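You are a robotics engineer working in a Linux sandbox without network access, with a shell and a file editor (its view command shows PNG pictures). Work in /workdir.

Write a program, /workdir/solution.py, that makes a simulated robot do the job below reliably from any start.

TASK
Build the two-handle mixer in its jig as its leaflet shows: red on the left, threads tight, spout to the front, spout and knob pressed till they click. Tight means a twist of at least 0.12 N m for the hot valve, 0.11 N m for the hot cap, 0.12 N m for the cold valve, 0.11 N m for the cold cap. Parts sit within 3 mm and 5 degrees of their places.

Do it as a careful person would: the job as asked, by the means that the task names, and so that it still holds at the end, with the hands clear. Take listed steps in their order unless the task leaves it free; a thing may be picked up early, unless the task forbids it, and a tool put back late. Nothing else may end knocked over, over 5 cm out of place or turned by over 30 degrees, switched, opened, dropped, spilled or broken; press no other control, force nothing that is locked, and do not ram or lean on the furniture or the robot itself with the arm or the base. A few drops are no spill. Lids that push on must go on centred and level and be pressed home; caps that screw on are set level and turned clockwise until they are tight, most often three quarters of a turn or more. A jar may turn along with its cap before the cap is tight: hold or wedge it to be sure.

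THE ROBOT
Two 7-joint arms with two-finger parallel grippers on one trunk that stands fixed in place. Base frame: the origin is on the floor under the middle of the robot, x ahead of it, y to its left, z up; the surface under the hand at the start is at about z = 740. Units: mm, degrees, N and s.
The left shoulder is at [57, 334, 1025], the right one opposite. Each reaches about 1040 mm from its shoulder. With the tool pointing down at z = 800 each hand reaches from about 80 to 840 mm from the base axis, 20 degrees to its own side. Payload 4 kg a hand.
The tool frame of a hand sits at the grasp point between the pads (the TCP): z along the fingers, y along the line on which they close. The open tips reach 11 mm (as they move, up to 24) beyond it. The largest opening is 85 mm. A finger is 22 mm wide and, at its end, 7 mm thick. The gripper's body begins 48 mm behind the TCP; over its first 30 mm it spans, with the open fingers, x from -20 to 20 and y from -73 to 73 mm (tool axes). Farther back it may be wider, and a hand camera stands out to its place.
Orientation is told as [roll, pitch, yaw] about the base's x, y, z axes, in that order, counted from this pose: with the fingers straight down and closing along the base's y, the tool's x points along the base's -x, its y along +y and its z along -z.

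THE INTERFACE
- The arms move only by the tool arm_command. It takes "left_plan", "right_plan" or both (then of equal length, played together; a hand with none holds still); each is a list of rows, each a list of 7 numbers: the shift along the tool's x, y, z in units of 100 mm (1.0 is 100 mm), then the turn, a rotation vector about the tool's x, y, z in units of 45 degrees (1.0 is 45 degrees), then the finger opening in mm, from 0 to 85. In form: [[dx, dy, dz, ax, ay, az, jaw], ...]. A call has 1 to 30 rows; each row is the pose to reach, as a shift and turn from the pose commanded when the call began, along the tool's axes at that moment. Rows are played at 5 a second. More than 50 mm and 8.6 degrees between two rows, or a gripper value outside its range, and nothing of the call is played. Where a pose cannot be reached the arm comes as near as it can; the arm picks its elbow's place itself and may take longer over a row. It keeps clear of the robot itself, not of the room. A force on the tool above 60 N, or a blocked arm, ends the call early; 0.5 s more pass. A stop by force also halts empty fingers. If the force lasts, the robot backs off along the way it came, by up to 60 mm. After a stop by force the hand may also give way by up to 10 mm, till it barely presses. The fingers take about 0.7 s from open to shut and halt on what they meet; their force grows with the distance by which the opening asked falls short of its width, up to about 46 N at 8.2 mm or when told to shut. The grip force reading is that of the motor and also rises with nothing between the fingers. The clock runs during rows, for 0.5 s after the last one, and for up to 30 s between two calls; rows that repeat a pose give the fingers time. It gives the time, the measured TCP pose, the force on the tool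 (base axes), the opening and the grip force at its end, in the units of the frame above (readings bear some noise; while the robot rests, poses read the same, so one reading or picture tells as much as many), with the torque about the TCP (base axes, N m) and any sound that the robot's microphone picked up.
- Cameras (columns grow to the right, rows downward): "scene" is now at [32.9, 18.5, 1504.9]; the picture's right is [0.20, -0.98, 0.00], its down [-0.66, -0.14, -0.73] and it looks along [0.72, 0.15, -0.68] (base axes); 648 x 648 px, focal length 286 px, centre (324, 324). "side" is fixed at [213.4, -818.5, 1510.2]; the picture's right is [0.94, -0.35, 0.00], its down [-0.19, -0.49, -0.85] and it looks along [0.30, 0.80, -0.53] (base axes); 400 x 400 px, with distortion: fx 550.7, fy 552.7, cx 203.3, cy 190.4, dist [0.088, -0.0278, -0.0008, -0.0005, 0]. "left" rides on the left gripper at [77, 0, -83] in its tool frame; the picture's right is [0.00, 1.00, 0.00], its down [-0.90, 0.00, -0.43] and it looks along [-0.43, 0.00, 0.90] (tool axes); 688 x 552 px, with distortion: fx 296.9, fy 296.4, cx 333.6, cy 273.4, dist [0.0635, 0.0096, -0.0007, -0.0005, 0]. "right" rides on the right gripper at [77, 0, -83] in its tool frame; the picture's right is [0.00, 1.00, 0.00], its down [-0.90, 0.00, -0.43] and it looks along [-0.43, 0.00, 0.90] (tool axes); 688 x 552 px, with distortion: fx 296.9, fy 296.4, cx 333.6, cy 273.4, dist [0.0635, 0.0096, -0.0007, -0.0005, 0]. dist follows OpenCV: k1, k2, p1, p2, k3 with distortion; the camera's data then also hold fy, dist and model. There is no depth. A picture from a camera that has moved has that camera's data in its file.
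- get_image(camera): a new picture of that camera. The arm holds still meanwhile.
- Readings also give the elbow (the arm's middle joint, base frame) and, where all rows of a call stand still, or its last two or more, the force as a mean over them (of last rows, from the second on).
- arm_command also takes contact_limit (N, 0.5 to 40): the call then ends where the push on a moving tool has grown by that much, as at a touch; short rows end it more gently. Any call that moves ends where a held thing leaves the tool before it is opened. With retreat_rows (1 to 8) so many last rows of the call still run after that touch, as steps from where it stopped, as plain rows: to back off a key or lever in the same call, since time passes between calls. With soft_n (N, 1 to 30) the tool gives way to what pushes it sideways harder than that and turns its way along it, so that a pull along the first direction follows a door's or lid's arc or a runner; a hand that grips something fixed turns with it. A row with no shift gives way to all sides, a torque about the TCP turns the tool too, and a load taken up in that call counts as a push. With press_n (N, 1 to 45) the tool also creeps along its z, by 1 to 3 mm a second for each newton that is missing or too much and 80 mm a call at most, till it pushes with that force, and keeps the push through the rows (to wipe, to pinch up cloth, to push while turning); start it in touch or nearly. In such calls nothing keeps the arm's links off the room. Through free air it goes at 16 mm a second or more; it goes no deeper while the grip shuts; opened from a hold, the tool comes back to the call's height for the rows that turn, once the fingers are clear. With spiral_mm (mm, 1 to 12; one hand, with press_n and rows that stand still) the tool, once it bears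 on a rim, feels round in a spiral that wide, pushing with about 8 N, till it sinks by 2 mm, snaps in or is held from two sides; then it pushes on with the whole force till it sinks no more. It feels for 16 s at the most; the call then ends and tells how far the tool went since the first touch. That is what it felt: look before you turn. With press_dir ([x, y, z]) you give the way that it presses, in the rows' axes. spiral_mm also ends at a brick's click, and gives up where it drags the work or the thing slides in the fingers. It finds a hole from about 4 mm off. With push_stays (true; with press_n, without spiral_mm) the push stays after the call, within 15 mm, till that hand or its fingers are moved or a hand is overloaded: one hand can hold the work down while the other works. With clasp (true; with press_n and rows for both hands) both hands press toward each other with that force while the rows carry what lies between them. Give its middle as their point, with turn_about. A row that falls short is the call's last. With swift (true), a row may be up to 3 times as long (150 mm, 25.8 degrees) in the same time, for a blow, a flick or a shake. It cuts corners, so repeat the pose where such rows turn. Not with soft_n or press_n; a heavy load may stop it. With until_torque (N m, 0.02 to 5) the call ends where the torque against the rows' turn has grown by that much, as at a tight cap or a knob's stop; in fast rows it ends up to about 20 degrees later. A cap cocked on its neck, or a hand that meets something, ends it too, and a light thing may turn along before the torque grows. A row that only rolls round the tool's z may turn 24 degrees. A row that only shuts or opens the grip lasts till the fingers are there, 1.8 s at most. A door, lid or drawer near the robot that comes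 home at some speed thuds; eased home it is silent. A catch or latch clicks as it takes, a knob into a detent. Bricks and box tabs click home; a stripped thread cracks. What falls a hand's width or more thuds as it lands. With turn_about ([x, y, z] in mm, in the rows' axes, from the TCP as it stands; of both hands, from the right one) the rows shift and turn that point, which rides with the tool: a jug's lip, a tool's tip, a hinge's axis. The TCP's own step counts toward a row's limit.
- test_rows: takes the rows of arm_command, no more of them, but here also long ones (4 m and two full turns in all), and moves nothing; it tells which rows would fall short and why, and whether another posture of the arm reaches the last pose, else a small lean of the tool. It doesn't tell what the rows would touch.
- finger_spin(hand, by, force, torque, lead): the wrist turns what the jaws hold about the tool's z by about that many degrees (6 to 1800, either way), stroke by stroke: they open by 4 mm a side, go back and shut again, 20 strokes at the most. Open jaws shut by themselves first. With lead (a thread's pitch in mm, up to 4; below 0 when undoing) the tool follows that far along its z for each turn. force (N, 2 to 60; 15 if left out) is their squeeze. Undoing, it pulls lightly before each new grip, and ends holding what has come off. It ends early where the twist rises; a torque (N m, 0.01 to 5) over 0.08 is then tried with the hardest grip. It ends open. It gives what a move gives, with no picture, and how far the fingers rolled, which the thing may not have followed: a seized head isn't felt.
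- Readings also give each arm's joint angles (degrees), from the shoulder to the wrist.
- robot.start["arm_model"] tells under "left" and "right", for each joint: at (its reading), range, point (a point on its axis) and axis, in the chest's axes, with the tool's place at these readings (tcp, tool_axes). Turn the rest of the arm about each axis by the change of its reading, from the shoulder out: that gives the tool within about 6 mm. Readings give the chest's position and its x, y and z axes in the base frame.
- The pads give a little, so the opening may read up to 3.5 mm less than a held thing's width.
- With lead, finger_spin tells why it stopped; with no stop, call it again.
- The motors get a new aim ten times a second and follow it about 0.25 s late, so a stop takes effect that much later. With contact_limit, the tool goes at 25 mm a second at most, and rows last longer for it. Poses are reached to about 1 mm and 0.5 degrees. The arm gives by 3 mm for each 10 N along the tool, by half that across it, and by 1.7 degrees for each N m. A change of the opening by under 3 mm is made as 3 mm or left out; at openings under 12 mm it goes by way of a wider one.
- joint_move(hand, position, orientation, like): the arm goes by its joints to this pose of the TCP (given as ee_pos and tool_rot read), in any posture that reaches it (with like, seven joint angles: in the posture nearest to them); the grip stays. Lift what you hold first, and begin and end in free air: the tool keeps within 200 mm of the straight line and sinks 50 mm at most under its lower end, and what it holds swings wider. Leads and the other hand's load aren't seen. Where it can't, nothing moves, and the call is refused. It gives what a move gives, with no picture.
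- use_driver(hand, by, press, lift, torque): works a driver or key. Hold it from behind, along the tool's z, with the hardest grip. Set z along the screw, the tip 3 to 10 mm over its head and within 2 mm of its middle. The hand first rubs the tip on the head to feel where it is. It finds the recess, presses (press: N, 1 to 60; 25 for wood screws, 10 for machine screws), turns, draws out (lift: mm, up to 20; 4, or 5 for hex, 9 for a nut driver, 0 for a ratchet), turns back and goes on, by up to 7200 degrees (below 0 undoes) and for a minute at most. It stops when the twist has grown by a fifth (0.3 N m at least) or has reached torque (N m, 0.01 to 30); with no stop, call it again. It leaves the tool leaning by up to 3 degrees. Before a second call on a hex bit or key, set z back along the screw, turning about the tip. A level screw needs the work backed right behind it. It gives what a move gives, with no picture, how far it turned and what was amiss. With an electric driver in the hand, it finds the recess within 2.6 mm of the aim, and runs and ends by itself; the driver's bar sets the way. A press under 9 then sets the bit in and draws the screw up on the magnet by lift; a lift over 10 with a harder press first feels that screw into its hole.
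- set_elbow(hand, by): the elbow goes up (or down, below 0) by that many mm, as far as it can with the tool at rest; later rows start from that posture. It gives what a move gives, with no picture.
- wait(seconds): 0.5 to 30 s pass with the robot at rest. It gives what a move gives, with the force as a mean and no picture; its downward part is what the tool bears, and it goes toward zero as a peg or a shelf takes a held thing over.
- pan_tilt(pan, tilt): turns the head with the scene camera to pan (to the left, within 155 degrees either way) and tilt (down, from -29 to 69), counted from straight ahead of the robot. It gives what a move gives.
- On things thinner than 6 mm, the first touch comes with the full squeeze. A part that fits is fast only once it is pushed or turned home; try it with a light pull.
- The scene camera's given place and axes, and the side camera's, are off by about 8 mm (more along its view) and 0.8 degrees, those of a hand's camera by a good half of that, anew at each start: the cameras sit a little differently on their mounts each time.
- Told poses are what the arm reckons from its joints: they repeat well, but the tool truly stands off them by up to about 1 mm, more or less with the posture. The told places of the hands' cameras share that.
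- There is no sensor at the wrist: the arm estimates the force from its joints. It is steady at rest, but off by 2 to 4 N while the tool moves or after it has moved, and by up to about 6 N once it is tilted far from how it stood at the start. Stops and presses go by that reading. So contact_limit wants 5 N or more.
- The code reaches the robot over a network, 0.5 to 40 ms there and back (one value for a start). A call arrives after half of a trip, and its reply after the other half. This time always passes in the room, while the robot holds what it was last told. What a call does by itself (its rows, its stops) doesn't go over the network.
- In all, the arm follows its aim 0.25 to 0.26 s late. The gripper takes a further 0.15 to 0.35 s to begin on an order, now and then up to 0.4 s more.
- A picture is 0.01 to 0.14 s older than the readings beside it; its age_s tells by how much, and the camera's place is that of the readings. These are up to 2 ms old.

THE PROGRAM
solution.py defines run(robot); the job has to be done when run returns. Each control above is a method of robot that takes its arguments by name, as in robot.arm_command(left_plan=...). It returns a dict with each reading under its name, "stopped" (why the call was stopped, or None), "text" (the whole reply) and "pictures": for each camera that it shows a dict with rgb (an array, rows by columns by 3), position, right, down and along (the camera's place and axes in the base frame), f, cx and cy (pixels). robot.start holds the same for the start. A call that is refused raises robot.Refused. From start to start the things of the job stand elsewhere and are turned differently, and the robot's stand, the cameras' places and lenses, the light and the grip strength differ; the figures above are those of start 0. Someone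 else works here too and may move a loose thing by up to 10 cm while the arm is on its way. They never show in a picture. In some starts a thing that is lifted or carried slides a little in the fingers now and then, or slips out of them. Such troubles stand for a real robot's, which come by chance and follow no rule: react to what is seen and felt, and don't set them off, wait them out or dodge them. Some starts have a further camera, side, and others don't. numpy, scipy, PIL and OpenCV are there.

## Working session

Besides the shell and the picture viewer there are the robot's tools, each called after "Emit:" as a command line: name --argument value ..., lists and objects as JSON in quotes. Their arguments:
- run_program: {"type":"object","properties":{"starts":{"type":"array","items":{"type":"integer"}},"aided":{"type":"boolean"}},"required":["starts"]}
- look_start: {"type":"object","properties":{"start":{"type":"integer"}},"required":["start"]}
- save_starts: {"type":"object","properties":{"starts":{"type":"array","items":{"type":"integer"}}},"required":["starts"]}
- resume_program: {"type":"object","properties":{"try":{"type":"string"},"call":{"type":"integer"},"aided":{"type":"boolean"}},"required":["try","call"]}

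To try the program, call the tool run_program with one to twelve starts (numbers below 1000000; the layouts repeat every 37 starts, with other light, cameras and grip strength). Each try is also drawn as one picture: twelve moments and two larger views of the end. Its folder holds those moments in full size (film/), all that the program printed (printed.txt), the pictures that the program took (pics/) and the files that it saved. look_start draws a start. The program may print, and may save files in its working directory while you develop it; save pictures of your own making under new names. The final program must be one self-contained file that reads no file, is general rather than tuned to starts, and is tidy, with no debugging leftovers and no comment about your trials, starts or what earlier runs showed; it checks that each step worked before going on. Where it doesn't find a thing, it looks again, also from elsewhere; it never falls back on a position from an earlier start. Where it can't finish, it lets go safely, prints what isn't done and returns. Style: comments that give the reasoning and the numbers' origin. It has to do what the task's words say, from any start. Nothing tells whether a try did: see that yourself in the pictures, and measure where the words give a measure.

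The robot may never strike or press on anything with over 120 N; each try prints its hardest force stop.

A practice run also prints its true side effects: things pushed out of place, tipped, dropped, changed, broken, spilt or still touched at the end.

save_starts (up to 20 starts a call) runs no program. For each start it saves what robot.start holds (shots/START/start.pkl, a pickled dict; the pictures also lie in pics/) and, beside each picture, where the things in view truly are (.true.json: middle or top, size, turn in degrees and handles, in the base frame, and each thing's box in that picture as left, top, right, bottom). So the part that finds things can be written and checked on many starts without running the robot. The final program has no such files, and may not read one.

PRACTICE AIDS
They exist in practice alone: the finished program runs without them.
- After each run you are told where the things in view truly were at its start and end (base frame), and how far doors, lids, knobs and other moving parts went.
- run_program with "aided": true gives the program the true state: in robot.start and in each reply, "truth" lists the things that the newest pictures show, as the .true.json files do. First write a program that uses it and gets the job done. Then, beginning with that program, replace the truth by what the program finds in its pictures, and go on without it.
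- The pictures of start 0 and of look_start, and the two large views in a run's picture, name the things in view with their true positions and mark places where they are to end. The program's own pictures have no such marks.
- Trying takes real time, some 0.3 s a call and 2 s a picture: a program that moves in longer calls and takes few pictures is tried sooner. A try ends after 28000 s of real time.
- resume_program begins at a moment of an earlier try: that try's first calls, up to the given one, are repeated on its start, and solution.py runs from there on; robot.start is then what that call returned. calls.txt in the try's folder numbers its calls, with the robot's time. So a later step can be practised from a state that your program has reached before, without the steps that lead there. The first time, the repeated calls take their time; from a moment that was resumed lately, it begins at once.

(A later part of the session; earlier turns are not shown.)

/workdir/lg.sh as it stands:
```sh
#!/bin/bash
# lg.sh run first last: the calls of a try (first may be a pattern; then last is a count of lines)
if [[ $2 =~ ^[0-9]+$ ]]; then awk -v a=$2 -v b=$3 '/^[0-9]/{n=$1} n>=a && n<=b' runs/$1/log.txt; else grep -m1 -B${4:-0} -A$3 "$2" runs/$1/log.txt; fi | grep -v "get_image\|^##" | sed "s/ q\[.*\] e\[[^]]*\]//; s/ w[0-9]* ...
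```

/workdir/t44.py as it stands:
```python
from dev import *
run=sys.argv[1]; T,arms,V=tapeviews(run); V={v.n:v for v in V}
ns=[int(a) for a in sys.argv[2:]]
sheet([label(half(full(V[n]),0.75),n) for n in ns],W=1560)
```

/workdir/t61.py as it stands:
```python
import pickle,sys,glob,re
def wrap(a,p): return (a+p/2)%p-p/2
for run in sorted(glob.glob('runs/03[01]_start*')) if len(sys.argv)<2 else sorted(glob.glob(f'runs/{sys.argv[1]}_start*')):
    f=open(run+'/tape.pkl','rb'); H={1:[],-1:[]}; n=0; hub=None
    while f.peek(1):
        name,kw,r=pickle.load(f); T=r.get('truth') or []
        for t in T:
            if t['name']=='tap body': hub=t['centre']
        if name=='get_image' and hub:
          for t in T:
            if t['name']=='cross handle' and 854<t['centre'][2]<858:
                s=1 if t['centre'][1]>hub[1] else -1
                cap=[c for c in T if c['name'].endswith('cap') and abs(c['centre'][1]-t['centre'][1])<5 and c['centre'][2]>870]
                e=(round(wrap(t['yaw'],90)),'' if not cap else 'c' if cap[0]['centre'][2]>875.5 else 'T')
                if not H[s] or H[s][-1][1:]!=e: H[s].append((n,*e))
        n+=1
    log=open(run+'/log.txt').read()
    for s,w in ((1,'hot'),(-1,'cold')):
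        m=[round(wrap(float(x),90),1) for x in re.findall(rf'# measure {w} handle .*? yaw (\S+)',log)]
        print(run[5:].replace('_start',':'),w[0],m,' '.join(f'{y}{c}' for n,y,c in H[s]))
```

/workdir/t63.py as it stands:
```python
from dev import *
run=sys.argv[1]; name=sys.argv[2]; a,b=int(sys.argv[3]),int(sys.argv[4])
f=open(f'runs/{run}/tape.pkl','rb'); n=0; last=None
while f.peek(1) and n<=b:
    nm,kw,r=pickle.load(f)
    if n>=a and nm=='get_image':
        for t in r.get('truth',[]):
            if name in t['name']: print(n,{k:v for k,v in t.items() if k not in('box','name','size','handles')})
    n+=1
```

Emit:
run_program --starts '[111,113,116,118,124,125,128,143,132]' --aided true

```text
start 111: the program ran to its end; ended at 1149 s after 508 calls; force stops 0; side effects: none; picture: runs/041_start111/film.png
truly, at the start (base frame, mm): bell shroud middle [541.0, 354.0, 769.0], turned 29.0 degrees; cross handle middle [662.0, 324.0, 760.0], turned -21.0 degrees; bell shroud middle [585.0, -65.0, 769.0], turned -90.0 degrees; cross handle middle [675.0, -10.0, 760.0], turned -90.0 degrees; spout ring middle [737.0, 458.0, 758.0], turned 95.0 degrees; waste rod middle [780.0, 0.0, 797.0], turned -90.0 degrees; hot valve middle [538.0, 21.0, 761.0], turned -121.0 degrees; hot cap middle [628.0, 449.0, 757.0], turned -171.0 degrees; cold valve middle [585.0, 10.0, 784.0], turned -90.0 degrees; cold cap middle [585.0, -140.0, 757.0], turned -90.0 degrees; swan spout middle [789.0, 337.0, 834.0], turned -179.0 degrees; rod knob middle [680.0, -110.0, 760.0], turned -90.0 degrees; tap body middle [657.0, 150.0, 793.0], turned -90.0 degrees; tap board middle [690.0, 150.0, 763.0], turned -90.0 degrees
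truly, at the end (base frame, mm): bell shroud middle [651.0, 201.0, 825.0], turned -157.0 degrees; cross handle middle [651.0, 201.0, 856.0], turned -179.0 degrees; bell shroud middle [651.0, 99.0, 825.0], turned 103.0 degrees; cross handle middle [650.0, 99.0, 856.0], turned -90.0 degrees; spout ring middle [650.0, 150.0, 814.0], turned 55.0 degrees; waste rod middle [684.0, 150.0, 836.0], turned -153.0 degrees; hot valve middle [651.0, 201.0, 842.0], turned 109.0 degrees; hot cap middle [651.0, 201.0, 874.0], turned 14.0 degrees; cold valve middle [650.0, 99.0, 842.0], turned 101.0 degrees; cold cap middle [650.0, 99.0, 874.0], turned -135.0 degrees; swan spout middle [608.0, 150.0, 893.0], turned -89.0 degrees; rod knob middle [684.0, 150.0, 886.0], turned -80.0 degrees
The mixer is built. | cpu 196s 340MB

start 113: the program ran to its end; ended at 1208 s after 517 calls; force stops 0; side effects: none; picture: runs/041_start113/film.png
truly, at the start (base frame, mm): bell shroud middle [488.0, 412.0, 769.0], turned 48.0 degrees; cross handle middle [625.0, 310.0, 760.0], turned -90.0 degrees; bell shroud middle [535.0, -65.0, 769.0], turned -90.0 degrees; cross handle middle [630.0, 4.0, 760.0], turned 39.0 degrees; spout ring middle [628.0, 458.0, 758.0], turned -167.0 degrees; waste rod middle [730.0, 0.0, 797.0], turned -90.0 degrees; hot valve middle [533.0, 203.0, 761.0], turned 32.0 degrees; hot cap middle [579.0, 520.0, 747.0], turned 49.0 degrees; cold valve middle [535.0, 10.0, 784.0], turned -90.0 degrees; cold cap middle [535.0, -140.0, 757.0], turned -90.0 degrees; swan spout middle [740.0, 337.0, 834.0], turned -179.0 degrees; rod knob middle [630.0, -110.0, 760.0], turned -90.0 degrees; tap body middle [607.0, 150.0, 793.0], turned -90.0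 degrees; tap board middle [640.0, 150.0, 763.0], turned -90.0 degrees
truly, at the end (base frame, mm): bell shroud middle [600.0, 200.0, 825.0], turned -115.0 degrees; cross handle middle [601.0, 200.0, 856.0], turned 180.0 degrees; bell shroud middle [600.0, 99.0, 825.0], turned 136.0 degrees; cross handle middle [600.0, 98.0, 856.0], turned -89.0 degrees; spout ring middle [600.0, 149.0, 814.0], turned 125.0 degrees; waste rod middle [634.0, 150.0, 836.0], turned 178.0 degrees; hot valve middle [600.0, 200.0, 842.0], turned 120.0 degrees; hot cap middle [600.0, 200.0, 874.0], turned -13.0 degrees; cold valve middle [600.0, 98.0, 842.0], turned 100.0 degrees; cold cap middle [600.0, 98.0, 874.0], turned 159.0 degrees; swan spout middle [558.0, 150.0, 893.0], turned -91.0 degrees; rod knob middle [634.0, 150.0, 886.0], turned -50.0 degrees; tap body middle [607.0, 149.0, 793.0], turned -90.0 degrees; microfibre cloth middle [709.0, -332.0, 760.0], its own corners [[682.0, -233.0, 743.0], [689.0, -372.0, 742.0], [677.0, -426.0, 767.0], [800.0, -221.0, 742.0]], 31% lying open
The mixer is built. | cpu 258s 342MB

start 116: the program ran to its end; ended at 2196 s after 821 calls; force stops 0; side effects: none; picture: runs/041_start116/film.png
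truly, at the start (base frame, mm): bell shroud middle [601.0, 293.0, 769.0], turned 123.0 degrees; cross handle middle [725.0, 210.0, 760.0], turned -90.0 degrees; bell shroud middle [635.0, -165.0, 769.0], turned -90.0 degrees; cross handle middle [725.0, -110.0, 760.0], turned -90.0 degrees; spout ring middle [733.0, 389.0, 758.0], turned -96.0 degrees; waste rod middle [830.0, -100.0, 797.0], turned -90.0 degrees; hot valve middle [582.0, 17.0, 761.0], turned -163.0 degrees; hot cap middle [571.0, 355.0, 753.0], turned -160.0 degrees; cold valve middle [635.0, -90.0, 784.0], turned -90.0 degrees; cold cap middle [635.0, -240.0, 757.0], turned -90.0 degrees; swan spout middle [840.0, 237.0, 834.0], turned -179.0 degrees; rod knob middle [747.0, -186.0, 757.0], turned 47.0 degrees; tap body middle [707.0, 50.0, 793.0], turned -90.0 degrees; tap board middle [740.0, 50.0, 763.0], turned -90.0 degrees
truly, at the end (base frame, mm): bell shroud middle [700.0, 101.0, 825.0], turned -1.0 degrees; cross handle middle [700.0, 101.0, 856.0], turned 179.0 degrees; bell shroud middle [699.0, -2.0, 825.0], turned -124.0 degrees; cross handle middle [699.0, -1.0, 856.0], turned -86.0 degrees; spout ring middle [733.0, 389.0, 758.0], turned -96.0 degrees; waste rod middle [742.0, 26.0, 788.0], turned 108.0 degrees; hot valve middle [700.0, 101.0, 842.0], turned 142.0 degrees; hot cap middle [700.0, 101.0, 874.0], turned -90.0 degrees; cold valve middle [699.0, -1.0, 842.0], turned -170.0 degrees; cold cap middle [699.0, -1.0, 874.0], turned 173.0 degrees; swan spout middle [839.0, 236.0, 834.0], turned -179.0 degrees; rod knob middle [766.0, 81.0, 757.0], turned -47.0 degrees
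Not done: knob, ring, spout. | cpu 602s 345MB

start 118: the program ran to its end; ended at 1100 s after 509 calls; force stops 0; side effects: none; picture: runs/041_start118/film.png
truly, at the start (base frame, mm): bell shroud middle [622.0, 383.0, 769.0], turned -84.0 degrees; cross handle middle [710.0, 281.0, 760.0], turned 17.0 degrees; bell shroud middle [635.0, -65.0, 769.0], turned -90.0 degrees; cross handle middle [740.0, -53.0, 760.0], turned -74.0 degrees; spout ring middle [706.0, 435.0, 758.0], turned -90.0 degrees; waste rod middle [830.0, 0.0, 797.0], turned -90.0 degrees; hot valve middle [635.0, 290.0, 784.0], turned -90.0 degrees; hot cap middle [564.0, 379.0, 747.0], turned 123.0 degrees; cold valve middle [635.0, 10.0, 784.0], turned -90.0 degrees; cold cap middle [635.0, -140.0, 757.0], turned -90.0 degrees; swan spout middle [840.0, 337.0, 834.0], turned -179.0 degrees; rod knob middle [733.0, -123.0, 757.0], turned -75.0 degrees; tap body middle [707.0, 150.0, 793.0], turned -90.0 degrees
truly, at the end (base frame, mm): bell shroud middle [701.0, 203.0, 825.0], turned 119.0 degrees; cross handle middle [700.0, 202.0, 856.0], turned -91.0 degrees; bell shroud middle [700.0, 100.0, 825.0], turned -155.0 degrees; cross handle middle [700.0, 100.0, 856.0], turned -93.0 degrees; spout ring middle [701.0, 151.0, 814.0], turned 114.0 degrees; waste rod middle [734.0, 151.0, 836.0], turned -143.0 degrees; hot valve middle [700.0, 202.0, 842.0], turned 109.0 degrees; hot cap middle [700.0, 202.0, 874.0], turned 177.0 degrees; cold valve middle [700.0, 100.0, 842.0], turned 160.0 degrees; cold cap middle [700.0, 100.0, 874.0], turned -165.0 degrees; swan spout middle [658.0, 151.0, 893.0], turned -90.0 degrees; rod knob middle [734.0, 151.0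, 886.0], turned -153.0 degrees
The mixer is built. | cpu 169s 331MB

start 124: the program ran to its end; ended at 1144 s after 534 calls; force stops 0; side effects: none; picture: runs/041_start124/film.png
truly, at the start (base frame, mm): bell shroud middle [568.0, 243.0, 766.0], turned -82.0 degrees; cross handle middle [709.0, 214.0, 760.0], turned 33.0 degrees; bell shroud middle [635.0, -165.0, 769.0], turned -90.0 degrees; cross handle middle [725.0, -110.0, 760.0], turned -90.0 degrees; spout ring middle [780.0, 367.0, 758.0], turned -101.0 degrees; waste rod middle [830.0, -100.0, 797.0], turned -90.0 degrees; hot valve middle [540.0, -32.0, 751.0], turned -52.0 degrees; hot cap middle [669.0, 398.0, 753.0], turned -68.0 degrees; cold valve middle [635.0, -90.0, 784.0], turned -90.0 degrees; cold cap middle [635.0, -240.0, 757.0], turned -90.0 degrees; swan spout middle [840.0, 236.0, 834.0], turned -180.0 degrees; rod knob middle [730.0, -210.0, 760.0], turned -90.0 degrees; tap body middle [707.0, 50.0, 793.0], turned -90.0 degrees; tap board middle [740.0, 50.0, 763.0], turned -90.0 degrees
truly, at the end (base frame, mm): bell shroud middle [700.0, 100.0, 825.0], turned 169.0 degrees; cross handle middle [700.0, 100.0, 856.0], turned -1.0 degrees; bell shroud middle [701.0, -2.0, 825.0], turned -140.0 degrees; cross handle middle [700.0, -2.0, 856.0], turned -89.0 degrees; spout ring middle [700.0, 50.0, 814.0], turned 163.0 degrees; waste rod middle [734.0, 49.0, 836.0], turned -60.0 degrees; hot valve middle [700.0, 100.0, 842.0], turned 80.0 degrees; hot cap middle [700.0, 100.0, 874.0], turned 123.0 degrees; cold valve middle [700.0, -2.0, 842.0], turned -170.0 degrees; cold cap middle [700.0, -2.0, 874.0], turned 171.0 degrees; swan spout middle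 [658.0, 49.0, 893.0], turned -90.0 degrees; rod knob middle [734.0, 49.0, 886.0], turned -149.0 degrees
The mixer is built. | cpu 168s 341MB

start 125: the program ran to its end; ended at 1215 s after 571 calls; force stops 0; side effects: none; picture: runs/041_start125/film.png
truly, at the start (base frame, mm): bell shroud middle [597.0, 233.0, 769.0], turned -48.0 degrees; cross handle middle [709.0, 175.0, 760.0], turned -172.0 degrees; bell shroud middle [635.0, -215.0, 769.0], turned -90.0 degrees; cross handle middle [725.0, -160.0, 760.0], turned -90.0 degrees; spout ring middle [755.0, 326.0, 758.0], turned 56.0 degrees; waste rod middle [830.0, -150.0, 797.0], turned -90.0 degrees; hot valve middle [595.0, -1.0, 761.0], turned -117.0 degrees; hot cap middle [558.0, 293.0, 747.0], turned 130.0 degrees; cold valve middle [635.0, -140.0, 784.0], turned -90.0 degrees; cold cap middle [635.0, -290.0, 757.0], turned -90.0 degrees; swan spout middle [840.0, 187.0, 834.0], turned -179.0 degrees; rod knob middle [720.0, -273.0, 757.0], turned -88.0 degrees; tap body middle [707.0, 0.0, 793.0], turned -90.0 degrees
truly, at the end (base frame, mm): bell shroud middle [700.0, 50.0, 825.0], turned -177.0 degrees; cross handle middle [700.0, 51.0, 856.0], turned 179.0 degrees; bell shroud middle [700.0, -51.0, 825.0], turned -137.0 degrees; cross handle middle [700.0, -51.0, 856.0], turned -86.0 degrees; spout ring middle [699.0, 0.0, 814.0], turned -64.0 degrees; waste rod middle [734.0, 0.0, 836.0], turned -55.0 degrees; hot valve middle [700.0, 51.0, 842.0], turned 139.0 degrees; hot cap middle [700.0, 51.0, 874.0], turned 49.0 degrees; cold valve middle [700.0, -51.0, 842.0], turned -170.0 degrees; cold cap middle [700.0, -51.0, 874.0], turned 154.0 degrees;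 swan spout middle [658.0, 0.0, 893.0], turned -91.0 degrees; rod knob middle [734.0, 0.0, 886.0], turned -173.0 degrees
The mixer is built. | cpu 175s 342MB

start 128: the program ran to its end; ended at 1295 s after 595 calls; force stops 0; side effects: none; picture: runs/041_start128/film.png
truly, at the start (base frame, mm): bell shroud middle [562.0, 290.0, 765.0], turned -81.0 degrees; cross handle middle [738.0, 245.0, 760.0], turned 169.0 degrees; bell shroud middle [635.0, -165.0, 769.0], turned -90.0 degrees; cross handle middle [725.0, -110.0, 760.0], turned -90.0 degrees; spout ring middle [803.0, 376.0, 758.0], turned -150.0 degrees; waste rod middle [830.0, -100.0, 797.0], turned -90.0 degrees; hot valve middle [624.0, 136.0, 761.0], turned -53.0 degrees; hot cap middle [678.0, 354.0, 757.0], turned 73.0 degrees; cold valve middle [635.0, -90.0, 784.0], turned -90.0 degrees; cold cap middle [635.0, -240.0, 757.0], turned -90.0 degrees; swan spout middle [840.0, 237.0, 834.0], turned -179.0 degrees; rod knob middle [732.0, -225.0, 757.0], turned 84.0 degrees; tap body middle [707.0, 50.0, 793.0], turned -90.0 degrees
truly, at the end (base frame, mm): bell shroud middle [701.0, 100.0, 825.0], turned 159.0 degrees; cross handle middle [700.0, 100.0, 856.0], turned 90.0 degrees; bell shroud middle [701.0, -2.0, 825.0], turned -140.0 degrees; cross handle middle [700.0, -1.0, 856.0], turned -90.0 degrees; spout ring middle [700.0, 50.0, 814.0], turned 148.0 degrees; waste rod middle [735.0, 49.0, 836.0], turned -34.0 degrees; hot valve middle [701.0, 100.0, 842.0], turned 148.0 degrees; hot cap middle [701.0, 100.0, 874.0], turned -69.0 degrees; cold valve middle [700.0, -2.0, 842.0], turned -170.0 degrees; cold cap middle [700.0, -2.0, 874.0], turned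 169.0 degrees; swan spout middle [658.0, 50.0, 893.0], turned -90.0 degrees; rod knob middle [735.0, 49.0, 886.0], turned 158.0 degrees
The mixer is built. | cpu 184s 341MB

start 143: the program ran to its end; ended at 1196 s after 562 calls; force stops 0; side effects: none; picture: runs/041_start143/film.png
truly, at the start (base frame, mm): bell shroud middle [626.0, 258.0, 769.0], turned -11.0 degrees; cross handle middle [725.0, 160.0, 760.0], turned -90.0 degrees; bell shroud middle [635.0, -215.0, 769.0], turned -90.0 degrees; cross handle middle [734.0, -196.0, 760.0], turned 73.0 degrees; spout ring middle [714.0, 365.0, 748.0], turned 163.0 degrees; waste rod middle [830.0, -150.0, 797.0], turned -90.0 degrees; hot valve middle [573.0, 165.0, 753.0], turned -165.0 degrees; hot cap middle [558.0, 246.0, 747.0], turned -119.0 degrees; cold valve middle [635.0, -140.0, 784.0], turned -90.0 degrees; cold cap middle [635.0, -290.0, 757.0], turned -90.0 degrees; swan spout middle [840.0, 186.0, 834.0], turned -180.0 degrees; rod knob middle [743.0, -279.0, 757.0], turned -61.0 degrees; tap body middle [707.0, 0.0, 793.0], turned -90.0 degrees; tap board middle [740.0, 0.0, 763.0], turned -90.0 degrees
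truly, at the end (base frame, mm): bell shroud middle [700.0, 51.0, 825.0], turned -141.0 degrees; cross handle middle [701.0, 51.0, 856.0], turned -179.0 degrees; bell shroud middle [701.0, -51.0, 825.0], turned -136.0 degrees; cross handle middle [700.0, -51.0, 856.0], turned -1.0 degrees; spout ring middle [701.0, 0.0, 814.0], turned 24.0 degrees; waste rod middle [734.0, 0.0, 836.0], turned -57.0 degrees; hot valve middle [700.0, 51.0, 842.0], turned 163.0 degrees; hot cap middle [700.0, 51.0, 874.0], turned 159.0 degrees; cold valve middle [700.0, -51.0, 842.0], turned -170.0 degrees; cold cap middle [700.0, -51.0, 874.0], turned -103.0 degrees; swan spout middle [658.0, 0.0, 893.0], turned -90.0 degrees; rod knob middle [734.0, 0.0, 886.0], turned -137.0 degrees
The mixer is built. | cpu 169s 341MB

start 132: the program ran to its end; ended at 1237 s after 553 calls; force stops 0; side effects: none; picture: runs/041_start132/film.png
truly, at the start (base frame, mm): bell shroud middle [625.0, 305.0, 769.0], turned 92.0 degrees; cross handle middle [675.0, 210.0, 760.0], turned -90.0 degrees; bell shroud middle [585.0, -165.0, 769.0], turned -90.0 degrees; cross handle middle [675.0, -110.0, 760.0], turned -90.0 degrees; spout ring middle [743.0, 383.0, 758.0], turned 86.0 degrees; waste rod middle [780.0, -100.0, 797.0], turned -90.0 degrees; hot valve middle [507.0, 48.0, 751.0], turned -160.0 degrees; hot cap middle [521.0, 332.0, 753.0], turned 146.0 degrees; cold valve middle [585.0, -90.0, 784.0], turned -90.0 degrees; cold cap middle [585.0, -240.0, 757.0], turned -90.0 degrees; swan spout middle [790.0, 237.0, 834.0], turned -179.0 degrees; rod knob middle [661.0, -206.0, 757.0], turned 85.0 degrees; tap body middle [657.0, 50.0, 793.0], turned -90.0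 degrees
truly, at the end (base frame, mm): bell shroud middle [650.0, 100.0, 825.0], turned -104.0 degrees; cross handle middle [650.0, 101.0, 856.0], turned 179.0 degrees; bell shroud middle [650.0, -2.0, 825.0], turned -68.0 degrees; cross handle middle [650.0, -2.0, 856.0], turned -88.0 degrees; spout ring middle [650.0, 50.0, 814.0], turned -56.0 degrees; waste rod middle [684.0, 50.0, 836.0], turned -72.0 degrees; hot valve middle [650.0, 101.0, 842.0], turned 41.0 degrees; hot cap middle [650.0, 101.0, 874.0], turned -168.0 degrees; cold valve middle [650.0, -1.0, 842.0], turned 100.0 degrees; cold cap middle [650.0, -1.0, 874.0], turned -178.0 degrees; swan spout middle [608.0, 50.0, 893.0], turned -91.0 degrees; rod knob middle [684.0, 50.0, 886.0], turned -136.0 degrees
The mixer is built. | cpu 198s 342MB
```

```bash
cd /workdir; for s in 111 113 118 124 125 128 143 132 116; do echo "== $s"; grep -E "^# (DROP|[a-z ]+: |plan .*False|Stopped|Traceback|touch)" runs/041_start$s/log.txt | cut -c1-170; done; python t61.py 041; ./lg.sh 041_start116 "plan rod" 90 0
```

```text
== 111
# cold cap: the cold cap has been moved
== 113
# ring: the part slipped out of the fingers
== 118
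== 124
== 125
# hot handle: the hot handle is askew
== 128
# hot valve: the hot valve has been moved
# plan knob False right 4.7 [ 730.7 -222.7  757.6] 91 lean 1 0
== 143
== 132
# cold shroud: the cold shroud isn't where it was
== 116
# plan knob False right 4.6 [ 748.3 -187.5  757. ] 90 lean 0 0
# knob: the knob isn't on its seat
# knob: the hands can't get at the knob
# knob: the hands can't get at the knob
# knob: the hands can't get at the knob
# knob: the knob wasn't found
# knob: the hands can't get at the knob
# knob: the hands can't get at the knob
# knob: the hands can't get at the knob
# knob: the knob isn't where it was
# knob: the knob isn't where it was
# knob: the knob wasn't found
# Traceback (most recent call last):
# Stopped: gave up on the knob.
041:111 h [2.4, 1.8, 2.1] 1 1c 0T 1T
041:111 c [1.8, -0.8] 1 0 0c 0T
041:113 h [1.5, -0.6] 0 0c -1T 0T
041:113 c [0.0, -1.8] 1 1c 0T 1T
041:116 h [0.9] -1 -1c -1T
041:116 c [2.5, 2.5] 5 4 4c 4T
041:118 h [0.3, -0.4] -1 -1c -1T
041:118 c [-0.1, -2.3] -3 -3c -3T
041:124 h [-0.9, -1.4] -1 -1c -1T
041:124 c [-1.3, -1.7] 1 1c 0T 1T
041:125 h [4.3, 2.9, 0.1, -2.2] 2 -1 -1c -1T
041:125 c [1.6, 5.5] 4 4c 4T
041:128 h [2.0, 0.2] 0 0c 0T 1T 0T
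041:128 c [-1.5, 0.5] 0 0c 0T
041:132 h [1.5, -1.1] -1 -1c -1T 0T -1T
041:132 c [0.8, 5.1] 2 2c 3c 2T
041:143 h [2.8, -1.4, 2.9] 1 1c 1T 0T 1T
041:143 c [-0.8, -0.9] -1 -1c -2T -1T
# plan rod True right 1.8 [828.1 -98.8 800.5] 2 lean 21 20
399 R c1 [809.1,-107.9,889.7] [-1.9,20.8,-162.0] F[0.9,-1.8,-0.5] T0.19 g19.5 
# before 0.7 [ 0.1 0.1 -0.4]
401 R c1 [814.7,-105.3,872.8] [-1.9,20.8,-162.0] F[0.6,-1.3,0.8] T0.03 g20.0 
402 R c3 feel [822.0,-102.5,852.1] [-1.9,20.8,-162.0] F[-0.6,-1.1,0.5] T0.06 g19.5 
403 R c1 [822.1,-102.6,852.2] [-2.4,21.0,-162.2] F[-0.9,-1.2,0.7] T0.02 g10.0 
404 R c3 [821.8,-102.9,887.0] [-2.4,21.0,-162.2] F[-0.5,-0.9,1.2] T-0.01 g10.0 
405 R c7 [693.3,-135.7,886.7] [-2.4,21.0,-162.2] F[-1.6,-1.8,0.9] T0.23 g10.0 
406 R c15 [729.1,45.6,922.8] [0.0,19.9,-150.4] F[-0.9,-2.2,0.0] T0.15 g10.0 
408 R c1 [727.8,45.9,921.1] [0.0,19.9,-150.4] F[-1.1,-2.1,1.3] T0.2 g10.0 
409 R c4 feel [728.8,46.5,914.8] [-0.2,20.4,-149.9] F[0.6,-0.7,0.6] T0.1 g10.0 ['row 3 : touch
410 R c3 feel [728.6,46.7,914.8] [0.1,20.4,-149.8] F[0.1,-0.5,1.5] T0.08 g10.0 ['row 2 : touch
# lower 25.6
411 R c1 [727.6,46.4,922.9] [-0.1,20.1,-149.9] F[-0.5,-0.6,1.8] T-0.01 g10.0 
412 R c3 [727.1,45.6,921.7] [0.0,19.6,-150.2] F[0.5,-0.2,-0.1] T0.14 g10.0 
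414 R c1 [727.8,47.5,921.9] [0.0,19.6,-150.2] F[-0.3,-0.7,-0.1] T0.02 g10.0 
415 R c4 feel [728.5,47.8,914.6] [0.1,20.1,-150.2] F[0.7,-1.1,1.8] T0.11 g10.0 ['row 3 : touch
416 R c3 feel [728.7,47.8,914.4] [-0.3,20.0,-150.4] F[-1.2,-0.6,2.0] T0.02 g10.0 ['row 2 : touch
# lower 25.2
417 R c1 [728.0,47.6,921.5] [0.2,19.7,-150.3] F[-0.5,-1.2,-0.6] T0.11 g10.0 
418 R c3 [726.4,45.8,923.2] [0.2,19.8,-149.7] F[-1.1,-2.4,-0.1] T0.01 g10.0 
420 R c1 [725.5,48.3,920.4] [0.2,19.7,-149.7] F[-1.2,-2.5,-0.1] T0.1 g10.0 
421 R c4 feel [726.8,48.6,906.7] [0.0,20.0,-149.8] F[-0.3,-1.9,-0.3] T0.25 g10.0 ['row 4 : touch
422 R c2 feel [726.5,48.8,906.1] [0.4,20.3,-150.1] F[-0.5,-0.7,0.3] T0.05 g10.0 ['row 2 : touch
# lower 16.9
423 R c2 [725.2,48.9,923.2] [0.2,19.9,-150.2] F[-1.5,-1.2,-0.3] T0.02 g10.0 
424 R c3 [726.1,46.0,922.8] [-0.1,19.7,-150.2] F[-0.1,-1.8,1.5] T0.14 g10.0 
426 R c1 [723.9,44.7,920.7] [-0.1,19.7,-150.2] F[-0.8,-1.2,0.5] T0.1 g10.0 
427 R c4 feel [725.4,45.9,905.1] [-0.3,20.1,-150.3] F[-2.5,0.1,0.6] T0.04 g10.0 ['row 4 : touch
428 R c2 feel [724.2,46.0,904.2] [0.2,20.2,-149.7] F[-0.7,-0.5,0.3] T0.02 g10.0 ['row 2 : touch
# lower 15.0
429 R c2 [724.3,45.3,922.5] [-0.1,19.7,-149.8] F[0.2,0.1,0.8] T-0.08 g10.0 
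430 R c3 [727.2,45.8,921.7] [-0.4,19.6,-150.4] F[-0.5,-3.2,0.9] T0.17 g10.0 
432 R c1 [725.4,43.1,920.4] [-0.4,19.7,-150.4] F[-0.9,-2.2,1.3] T0.22 g10.0 
433 R c4 feel [728.8,45.6,902.0] [-0.1,20.8,-150.3] F[-0.6,-0.5,0.4] T0.14 g9.5 ['row 4 : touch
434 R c2 feel [728.4,45.4,901.3] [-0.2,20.8,-150.3] F[-0.9,-1.6,0.3] T0.12 g9.5 ['row 2 : touch
# lower 12.1
435 R c2 [729.2,45.0,924.9] [0.0,20.2,-150.3] F[-0.7,-2.4,-0.7] T0.04 g9.5 
436 R c3 [727.3,45.8,924.1] [0.1,19.8,-149.9] F[-1.6,-2.0,1.4] T0.0 g9.5 
438 R c1 [728.5,43.7,921.3] [0.1,19.8,-149.9] F[-1.1,-2.0,1.6] T0.13 g9.5 
439 R c4 feel [729.3,43.8,898.2] [-0.1,20.1,-150.0] F[-1.0,-1.7,-0.2] T0.13 g9.5 ['row 4 : touch
440 R c2 feel [728.7,43.9,896.3] [0.2,20.2,-149.9] F[-0.8,-1.8,1.3] T0.16 g9.5 ['row 2 : touch
441 R c1 feel [729.7,44.6,894.7] [-0.2,20.4,-150.0] F[1.3,-0.3,6.7] T0.24 g9.5 
# lower 5.5
442 R c1 [727.5,43.6,890.3] [-0.1,19.7,-150.0] F[-0.8,-1.0,1.3] T0.12 g9.5 
443 R c1 [727.5,43.6,890.4] [-0.1,19.7,-150.0] F[-0.7,-1.0,1.5] T0.14 g34.5 
444 R c3 [715.9,36.8,927.5] [-0.1,19.7,-150.0] F[-1.2,-0.8,-0.2] T0.06 g34.5 
445 R c16 [339.2,-428.1,992.6] [0.0,-0.1,179.9] F[-0.2,-0.2,0.4] T0.13 g34.5 
446 L c14 [698.9,30.4,919.5] [-24.6,-2.3,112.7] F[-0.8,-1.4,-0.5] T0.03 g85.2 
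448 L c9 [696.9,64.4,920.2] [-0.2,24.9,157.0] F[0.0,-3.4,-1.0] T0.17 g85.2 
# measure rod 0.0 0.18 off [0.1 0.2] yaw -0.1 [699.7 50.7]
450 L c13 [339.9,429.8,989.5] [-0.1,0.1,179.9] F[0.0,-1.9,-0.7] T-0.03 g85.2 
451 R c13 [732.2,-190.5,812.0] [-14.8,0.1,101.9] F[-1.4,-1.4,1.4] T0.17 g85.2 
453 R c23 [731.8,-190.6,812.9] [14.9,0.0,-77.7] F[-1.4,-1.8,0.0] T0.09 g85.2 
# plan knob False right 4.6 [ 748.3 -187.5 757. ] 90 lean 0 0
455 R c5 [748.1,-188.8,816.6] [0.0,-0.3,-99.9] F[-0.6,0.0,0.8] T0.12 g25.2 
# before 0.74 [-0.1 -0. 0.1]
457 R c1 [748.0,-189.2,799.9] [0.1,-0.3,-100.4] F[-0.9,-0.8,-0.7] T0.13 g25.2 
458 R c3 feel [748.0,-189.0,777.5] [0.1,-0.3,-100.4] F[-1.6,-1.6,0.8] T0.34 g25.2 
459 R c1 [748.1,-188.9,777.6] [0.1,-0.3,-100.4] F[-1.5,-1.5,1.0] T0.33 g14.8 
460 R c3 [747.8,-189.2,812.7] [0.1,-0.3,-100.4] F[-1.3,-2.0,0.8] T0.03 g14.8 
461 R c15 [620.2,-9.9,812.0] [0.0,0.0,-30.0] F[-0.9,-1.7,0.0] T0.04 g14.8 
462 R c4 feel [620.5,-9.8,777.6] [0.0,0.0,-30.0] F[-1.4,-0.9,3.8] T0.26 g14.8 
# lower -0.5
463 R c1 [620.3,-10.1,775.5] [-0.1,0.0,-30.0] F[-0.4,-0.9,2.2] T0.23 g14.8 
464 R c1 [620.3,-10.1,775.6] [-0.1,0.0,-30.0] F[-0.3,-1.0,2.3] T0.25 g18.5 
465 R c1 [620.3,-10.1,775.6] [-0.1,0.0,-30.0] F[-0.3,-1.0,2.3] T0.23 g22.5 
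466 R c1 [620.3,-10.1,775.6] [-0.1,0.0,-30.0] F[-0.3,-0.9,2.2] T0.22 g39.5 
467 R c3 [621.0,-10.2,816.4] [0.0,0.0,-30.1] F[-0.9,-1.5,-0.2] T0.01 g39.5 
468 R c30 [604.1,-100.6,894.1] [-26.1,-15.9,141.1] F[-0.7,-0.4,1.7] T0.01 g85.2 
469 R c9 [598.0,-128.8,895.4] [4.6,-39.8,73.5] F[-0.2,-0.9,1.4] T0.03 g85.2 
471 R c11 [619.2,-9.5,939.2] [0.0,0.3,120.4] F[-0.1,-1.6,1.1] T0.13 g85.2 
473 R c26 [543.7,18.4,922.0] [16.6,-19.1,-62.2] F[-1.1,-1.8,0.2] T0.2 g85.2 
475 R c21 [617.5,-9.8,815.2] [0.2,-0.1,165.4] F[0.0,0.8,3.1] T0.14 g85.2 
477 R c27 [617.7,-9.6,816.4] [0.1,0.1,-14.7] F[-1.0,-1.1,0.8] T0.08 g85.2 
```

```bash
cd /workdir; python t63.py 041_start116 "waste rod" 390 500 | cut -c1-120; python t63.py 041_start116 "valve" 400 416 | cut -c1-120; grep -h "# measure rod" runs/03[468]_*/log.txt runs/041*/log.txt | awk '{print $5}' | sort | tr '\n' ' '; echo; for r in runs/03[468]_* runs/041*; do awk '/# plan rod True/{f=1; s=s" |"$5" lean "$(NF)":"} /# measure rod/{f=0} f&&/lower/{s=s" "$3} END{printf "%s%s\n", substr(FILENAME,6,13), s}' $r/log.txt; done; python t44.py 041_start116 400 407 413 437 447 449
```

```text
396 {'centre': [830.0, -100.0, 797.0], 'yaw': -90.0, 'tilt': 0, 'foot_top_z': [750.0, 845.0]}
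398 {'centre': [830.0, -100.0, 797.0], 'yaw': -90.0, 'tilt': 0, 'foot_top_z': [750.0, 845.0]}
400 {'centre': [830.0, -100.0, 797.0], 'yaw': -90.0, 'tilt': 0, 'foot_top_z': [750.0, 845.0]}
407 {'centre': [736.0, 47.0, 868.0], 'yaw': -79.0, 'tilt': 2, 'foot_top_z': [820.0, 916.0]}
413 {'centre': [732.0, 46.0, 867.0], 'yaw': -77.0, 'tilt': 5, 'foot_top_z': [819.0, 915.0]}
419 {'centre': [730.0, 46.0, 869.0], 'yaw': -75.0, 'tilt': 7, 'foot_top_z': [821.0, 917.0]}
425 {'centre': [727.0, 45.0, 869.0], 'yaw': -75.0, 'tilt': 12, 'foot_top_z': [822.0, 917.0]}
431 {'centre': [725.0, 43.0, 870.0], 'yaw': -74.0, 'tilt': 18, 'foot_top_z': [822.0, 917.0]}
437 {'centre': [722.0, 41.0, 873.0], 'yaw': -72.0, 'tilt': 24, 'foot_top_z': [827.0, 919.0]}
447 {'centre': [742.0, 26.0, 788.0], 'yaw': 108.0, 'tilt': 142, 'foot_top_z': [747.0, 830.0]}
449 {'centre': [742.0, 26.0, 788.0], 'yaw': 108.0, 'tilt': 142, 'foot_top_z': [747.0, 830.0]}
452 {'centre': [742.0, 26.0, 788.0], 'yaw': 108.0, 'tilt': 142, 'foot_top_z': [747.0, 830.0]}
454 {'centre': [742.0, 26.0, 788.0], 'yaw': 108.0, 'tilt': 142, 'foot_top_z': [747.0, 830.0]}
456 {'centre': [742.0, 26.0, 788.0], 'yaw': 108.0, 'tilt': 142, 'foot_top_z': [747.0, 830.0]}
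470 {'centre': [742.0, 26.0, 788.0], 'yaw': 108.0, 'tilt': 142, 'foot_top_z': [747.0, 830.0]}
472 {'centre': [742.0, 26.0, 788.0], 'yaw': 108.0, 'tilt': 142, 'foot_top_z': [747.0, 830.0]}
474 {'centre': [742.0, 26.0, 788.0], 'yaw': 108.0, 'tilt': 142, 'foot_top_z': [747.0, 830.0]}
476 {'centre': [742.0, 26.0, 788.0], 'yaw': 108.0, 'tilt': 142, 'foot_top_z': [747.0, 830.0]}
478 {'centre': [742.0, 26.0, 788.0], 'yaw': 108.0, 'tilt': 142, 'foot_top_z': [747.0, 830.0]}
480 {'centre': [742.0, 26.0, 788.0], 'yaw': 108.0, 'tilt': 142, 'foot_top_z': [747.0, 830.0]}
486 {'centre': [742.0, 26.0, 788.0], 'yaw': 108.0, 'tilt': 142, 'foot_top_z': [747.0, 830.0]}
488 {'centre': [742.0, 26.0, 788.0], 'yaw': 108.0, 'tilt': 142, 'foot_top_z': [747.0, 830.0]}
496 {'centre': [742.0, 26.0, 788.0], 'yaw': 108.0, 'tilt': 142, 'foot_top_z': [747.0, 830.0]}
499 {'centre': [742.0, 26.0, 788.0], 'yaw': 108.0, 'tilt': 142, 'foot_top_z': [747.0, 830.0]}
400 {'centre': [700.0, 101.0, 842.0], 'yaw': 142.0, 'tilt': 0, 'foot_top_z': [808.0, 875.0]}
400 {'centre': [699.0, -1.0, 842.0], 'yaw': -170.0, 'tilt': 0, 'foot_top_z': [808.0, 875.0]}
407 {'centre': [700.0, 101.0, 842.0], 'yaw': 142.0, 'tilt': 0, 'foot_top_z': [808.0, 875.0]}
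407 {'centre': [699.0, -1.0, 842.0], 'yaw': -170.0, 'tilt': 0, 'foot_top_z': [808.0, 875.0]}
413 {'centre': [700.0, 101.0, 842.0], 'yaw': 142.0, 'tilt': 0, 'foot_top_z': [808.0, 875.0]}
413 {'centre': [699.0, -1.0, 842.0], 'yaw': -170.0, 'tilt': 0, 'foot_top_z': [808.0, 875.0]}
0.18 0.3 0.31 0.37 0.38 0.39 0.42 0.43 0.44 0.44 0.46 0.46 0.46 0.47 0.48 0.48 0.48 0.49 0.49 0.49 0.5 0.5 0.51 0.51 0.52 0.52 0.52 0.52 0.52 0.52 0.53 0.53 0.54 0.54 0.55 0.55 0.56 0.56 0.58 0.58 0.58 0.58 0.59 0.6 0.6 0.6 0.61 0.61 0.62 0.63 0.63 0.64 0.66 0.66 0.66 0.66 0.67 0.67 0.68 0.68 0.69 0.7 0.7 0.71 0.72 0.72 0.73 0.74 
034_start10/l |right lean 20: 1.2
034_start12/l |left lean 15: 0.4
034_start16/l |right lean 10: 1.0
034_start18/l |right lean 15: 1.7
034_start19/l |right lean 10: 0.9
034_start20/l |right lean 20: -2.0
034_start23/l |right lean 15: 0.4
034_start24/l |right lean 20: -0.4
034_start4/lo |right lean 15: 0.8
036_start25/l |right lean 30: 1.7
036_start26/l |right lean 10: 0.3
036_start27/l |right lean 5: 1.9
036_start28/l |right lean 20: -0.1
036_start29/l |right lean 20: -1.7
036_start30/l |right lean 15: 0.9
036_start31/l |right lean 10: -0.0
036_start33/l |right lean 20: 1.2
036_start34/l
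038_start15/l |right lean 30: 1.2
038_start21/l |right lean 15: |left lean 40: 1.4
038_start3/lo |right lean 15: 1.2
038_start34/l |right lean 15: 0.7
038_start35/l |right lean 15: 0.0
038_start36/l |right lean 15: 0.5
038_start6/lo |right lean 5: 0.1
038_start66/l |right lean 20: 1.6
038_start70/l |right lean 15: 1.6
041_start111/ |left lean 20: 1.7
041_start113/ |left lean 15: 1.5
041_start116/ |right lean 20: 25.6 25.2 16.9 15.0 12.1 5.5
041_start118/ |left lean 30: 2.5
041_start124/ |right lean 30: 0.3
041_start125/ |right lean 20: 1.6
041_start128/ |right lean 30: 2.2
041_start132/ |right lean 15: 2.3
041_start143/ |right lean 20: 1.1
```

View /workdir/v/a.png

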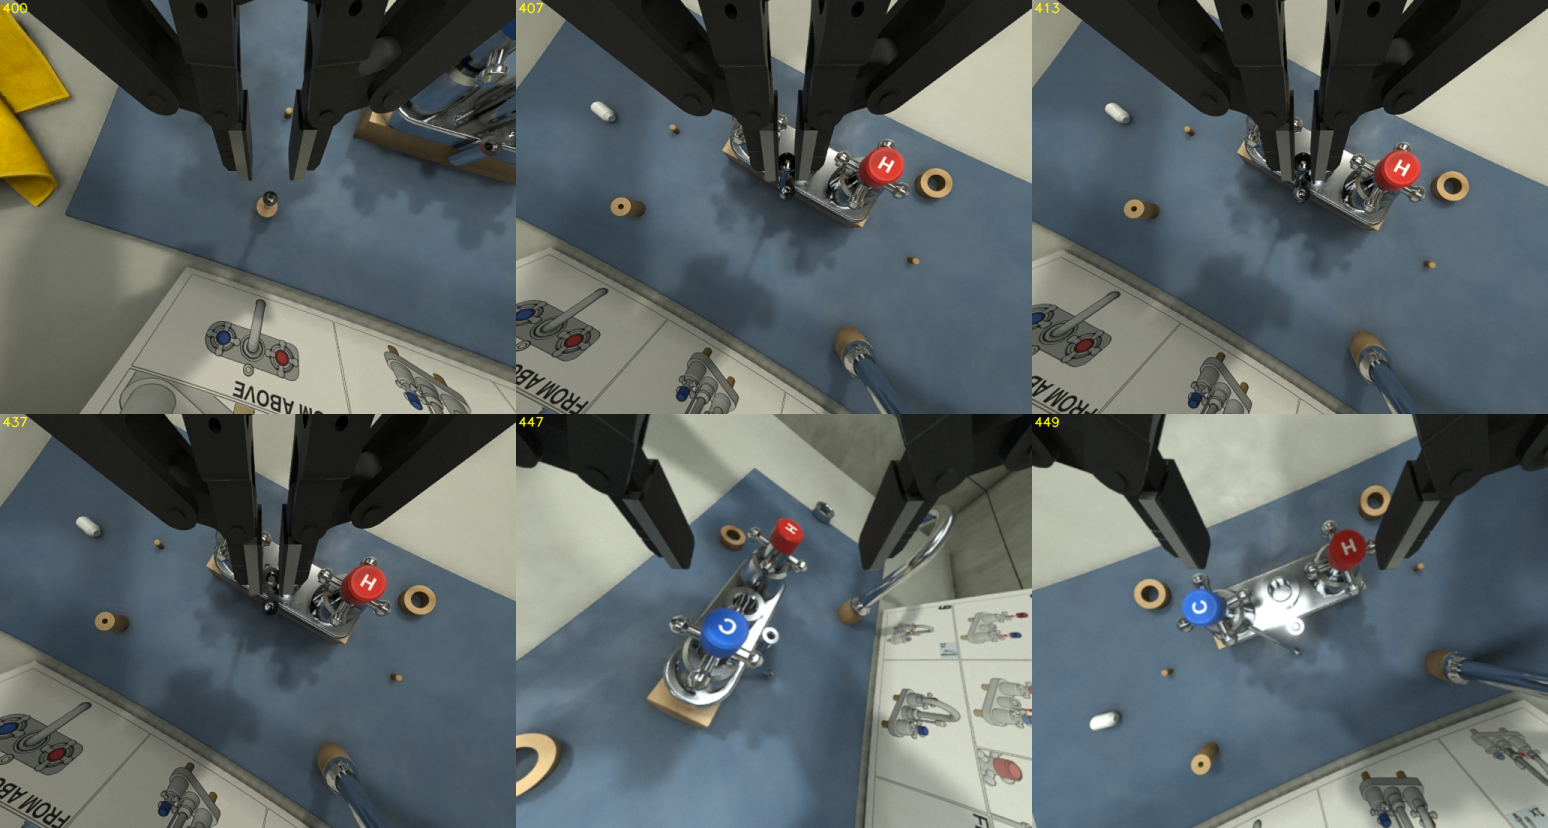

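```bash
cd /workdir; for r in runs/02[4-9]_* runs/03[0-3]_*; do [ -f $r/log.txt ] && awk '/# plan rod True/{f=1; s=s" |"$5" tilt "$(NF-3)" lean "$(NF-1)","$(NF)":"} /# measure rod/{if(f) s=s" m"$5; f=0} /^# rod:/{f=0; s=s" ("$3" "$4" "$5" "$6")"} f&&/lower|spiral /{s=s" "$3} END{if (s ~ /tilt [0-9][0-9]/ || s ~ /: [-0-9.]+ [-0-9]/) printf "%s%s\n", substr(FILENAME,6,11), s}' $r/log.txt; done; grep -h "# plan rod True" runs/03[468]_*/log.txt runs/041*/log.txt | sed 's/.*\[//; s/lean.*//' | awk '{printf "%s|", $0}'; echo; cat runs/03[468]_*/log.txt runs/041*/log.txt | grep "^# measure" | sed 's/hot //; s/cold //' | awk '{print $3, $5}' | sort -k1,1 -k2,2n | awk '{if($1!=k){printf "\n%s:", $1; n=0; k=$1} if(n++<12) printf " %s",$2}'; echo; grep -h "#   rod" runs/03[468]_*/log.txt runs/041*/log.txt | awk '{print $3}' | sort -n | tr '\n' ' '
```

```text
030_start15 |right tilt 1 lean 30,30: 24.8 21.5 -1.9 m0.57
030_start5/ |right tilt 0 lean 30,30: 25.9 0.1 m0.62
031_start0/ |left tilt 0 lean 20,20: (the part slipped out) |left tilt 88 lean 48,40: 1.1 m0.4
031_start1/ |right tilt 1 lean 15,15: (the part slipped out) (the hands can't get) (the hands can't get) (the hands can't get) |left tilt 89 lean 76,40: (the rod has been) (the rod isn't where) (the hands can't get) (the hands can't get) (the hands can't get) (the hands can't get) (the left arm stopped:) (the rod isn't where)
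031_start13 |right tilt 1 lean 30,30: (the part slipped out) (the hands can't get) (the hands can't get) (the hands can't get) (the hands can't get) (the hands can't get) (the hands can't get) (the hands can't get) (the hands can't get) (the hands can't get) (the rod isn't where) |right tilt 90 lean 68,50: (the rod isn't between)
031_start14 |right tilt 1 lean 21,20: (the part slipped out) (the hands can't get) (the hands can't get) (the hands can't get) (the hands can't get) (the hands can't get) (the rod isn't between) (the rod isn't where) (the rod isn't where) (the rod isn't between) (the rod isn't where) |left tilt 82 lean 71,40: (the rod isn't between)
031_start9/ |right tilt 1 lean 16,15: (the part slipped out) (the hands can't get) (the hands can't get) (the hands can't get) |right tilt 84 lean 73,40: (the rod isn't between) (the rod isn't between) |left tilt 82 lean 69,60: (the rod isn't between) |left tilt 89 lean 83,40: (the rod isn't between) |left tilt 93 lean 74,40: (the rod isn't between) (the rod isn't where) (the hands can't get) (the rod isn't where)
033_start1/ |right tilt 0 lean 15,15: (the part slipped out) |right tilt 88 lean 38,50: (the part slipped out) |right tilt 88 lean 38,50: 23.5 20.6 12.3 6.0 m0.11 (the rod isn't on) (the hands can't get) (the hands can't get) (the hands can't get) |right tilt 91 lean 68,50: (the rod isn't between) |right tilt 88 lean 66,50: (the rod isn't between) (the rod isn't between) (the hands can't get) (the hands can't get)
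033_start14 |right tilt 1 lean 20,20: (the part slipped out) |right tilt 88 lean 58,30: (the part slipped out) |left tilt 88 lean 48,40: 1.6 m0.41
033_start17 |right tilt 1 lean 30,30: (the part slipped out) |left tilt 88 lean 48,40: 1.4 m0.64
033_start22 |right tilt 1 lean 15,15: (the part slipped out) |left tilt 88 lean 48,40: 0.9 m0.59
033_start7/ |left tilt 1 lean 31,30: (the part slipped out) |left tilt 88 lean 48,40: 2.0 m0.55
033_start8/ |right tilt 1 lean 11,10: (the part slipped out) |left tilt 88 lean 48,40: 24.2 21.1 13.3 (the part slipped out) |right tilt 88 lean 38,50: 22.1 18.7 11.4 -2.2 m0.16 (the rod isn't on) (the part slipped out) (the rod isn't between) (the rod isn't between) (the part slipped out)
778.1 -45.3 799.4] 1 |730.7   0.9 798.4] 1 | 730.4 -149.2  799.1] 1 | 779.2 -198.9  799.9] 1 |732.1 -99.5 798.8] 0 | 828.2 -146.7  796.1] 2 |728.7 -49.4 798.9] 1 | 829.4 -199.3  797.6] 0 | 780.2 -149.8  798.7] 0 |829.3 -51.5 799.5] 1 | 730.4 -148.7  798.3] 0 | 729.6 -200.   799.5] 0 |778.4 -51.6 797.7] 1 | 829.  -149.3  796.2] 1 |729.5 -49.3 799.2] 1 |729.6 -98.5 798.2] 1 |780.  -99.6 799.1] 1 |829.7 -99.4 799.3] 0 | 781.8 -100.6  796.4] 1 | 600.1 -157.2  753.9] 88 |779.7 -99.5 799.4] 0 | 780.5 -100.2  799.1] 1 |730.4 -49.4 798. ] 1 | 781.4 -100.4  797.5] 1 | 729.2 -201.2  798.6] 1 | 831.7 -149.8  799.5] 1 | 779.1 -100.5  799.3] 0 |781.2  -1.8 799.8] 2 |729.8  -2.2 799.7] 2 |828.1 -98.8 800.5] 2 |829.6   1.5 800.4] 1 |829.6 -99.7 798.4] 1 | 829.3 -149.9  799.5] 0 |830.2 -97.9 799.6] 2 | 780.7 -101.1  800.2] 0 | 829.8 -150.4  799.2] 1 |

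cap: 0.42 0.44 0.47 0.48 0.5 0.51 0.52 0.54 0.54 0.54 0.56 0.57
handle: 0.24 0.33 0.34 0.34 0.35 0.35 0.36 0.36 0.36 0.37 0.37 0.37
knob: 0.04 0.07 0.56 0.58 0.59 0.61 0.62 0.65 0.65 0.66 0.66 0.66
ring: 0.24 0.32 0.34 0.35 0.36 0.36 0.36 0.37 0.37 0.4 0.4 0.4
rod: 0.18 0.3 0.31 0.37 0.38 0.39 0.42 0.43 0.44 0.44 0.46 0.46
shroud: 0.18 0.27 0.33 0.33 0.35 0.36 0.37 0.37 0.37 0.38 0.39 0.4
spout: 0.09 0.1 0.11 0.12 0.45 0.45 0.46 0.47 0.48 0.48 0.48 0.5
valve: 0.09 0.38 0.42 0.47 0.5 0.52 0.53 0.53 0.54 0.54 0.54 0.54
0.0 0.23 0.27 0.3 0.33 0.33 0.35 0.35 0.37 0.38 0.39 0.4 0.4 0.41 0.42 0.42 0.42 0.43 0.43 0.44 0.45 0.45 0.45 0.47 0.47 0.48 0.49 0.51 0.51 0.52 0.52 0.52 0.52 0.69 0.72 0.74 0.82 
```

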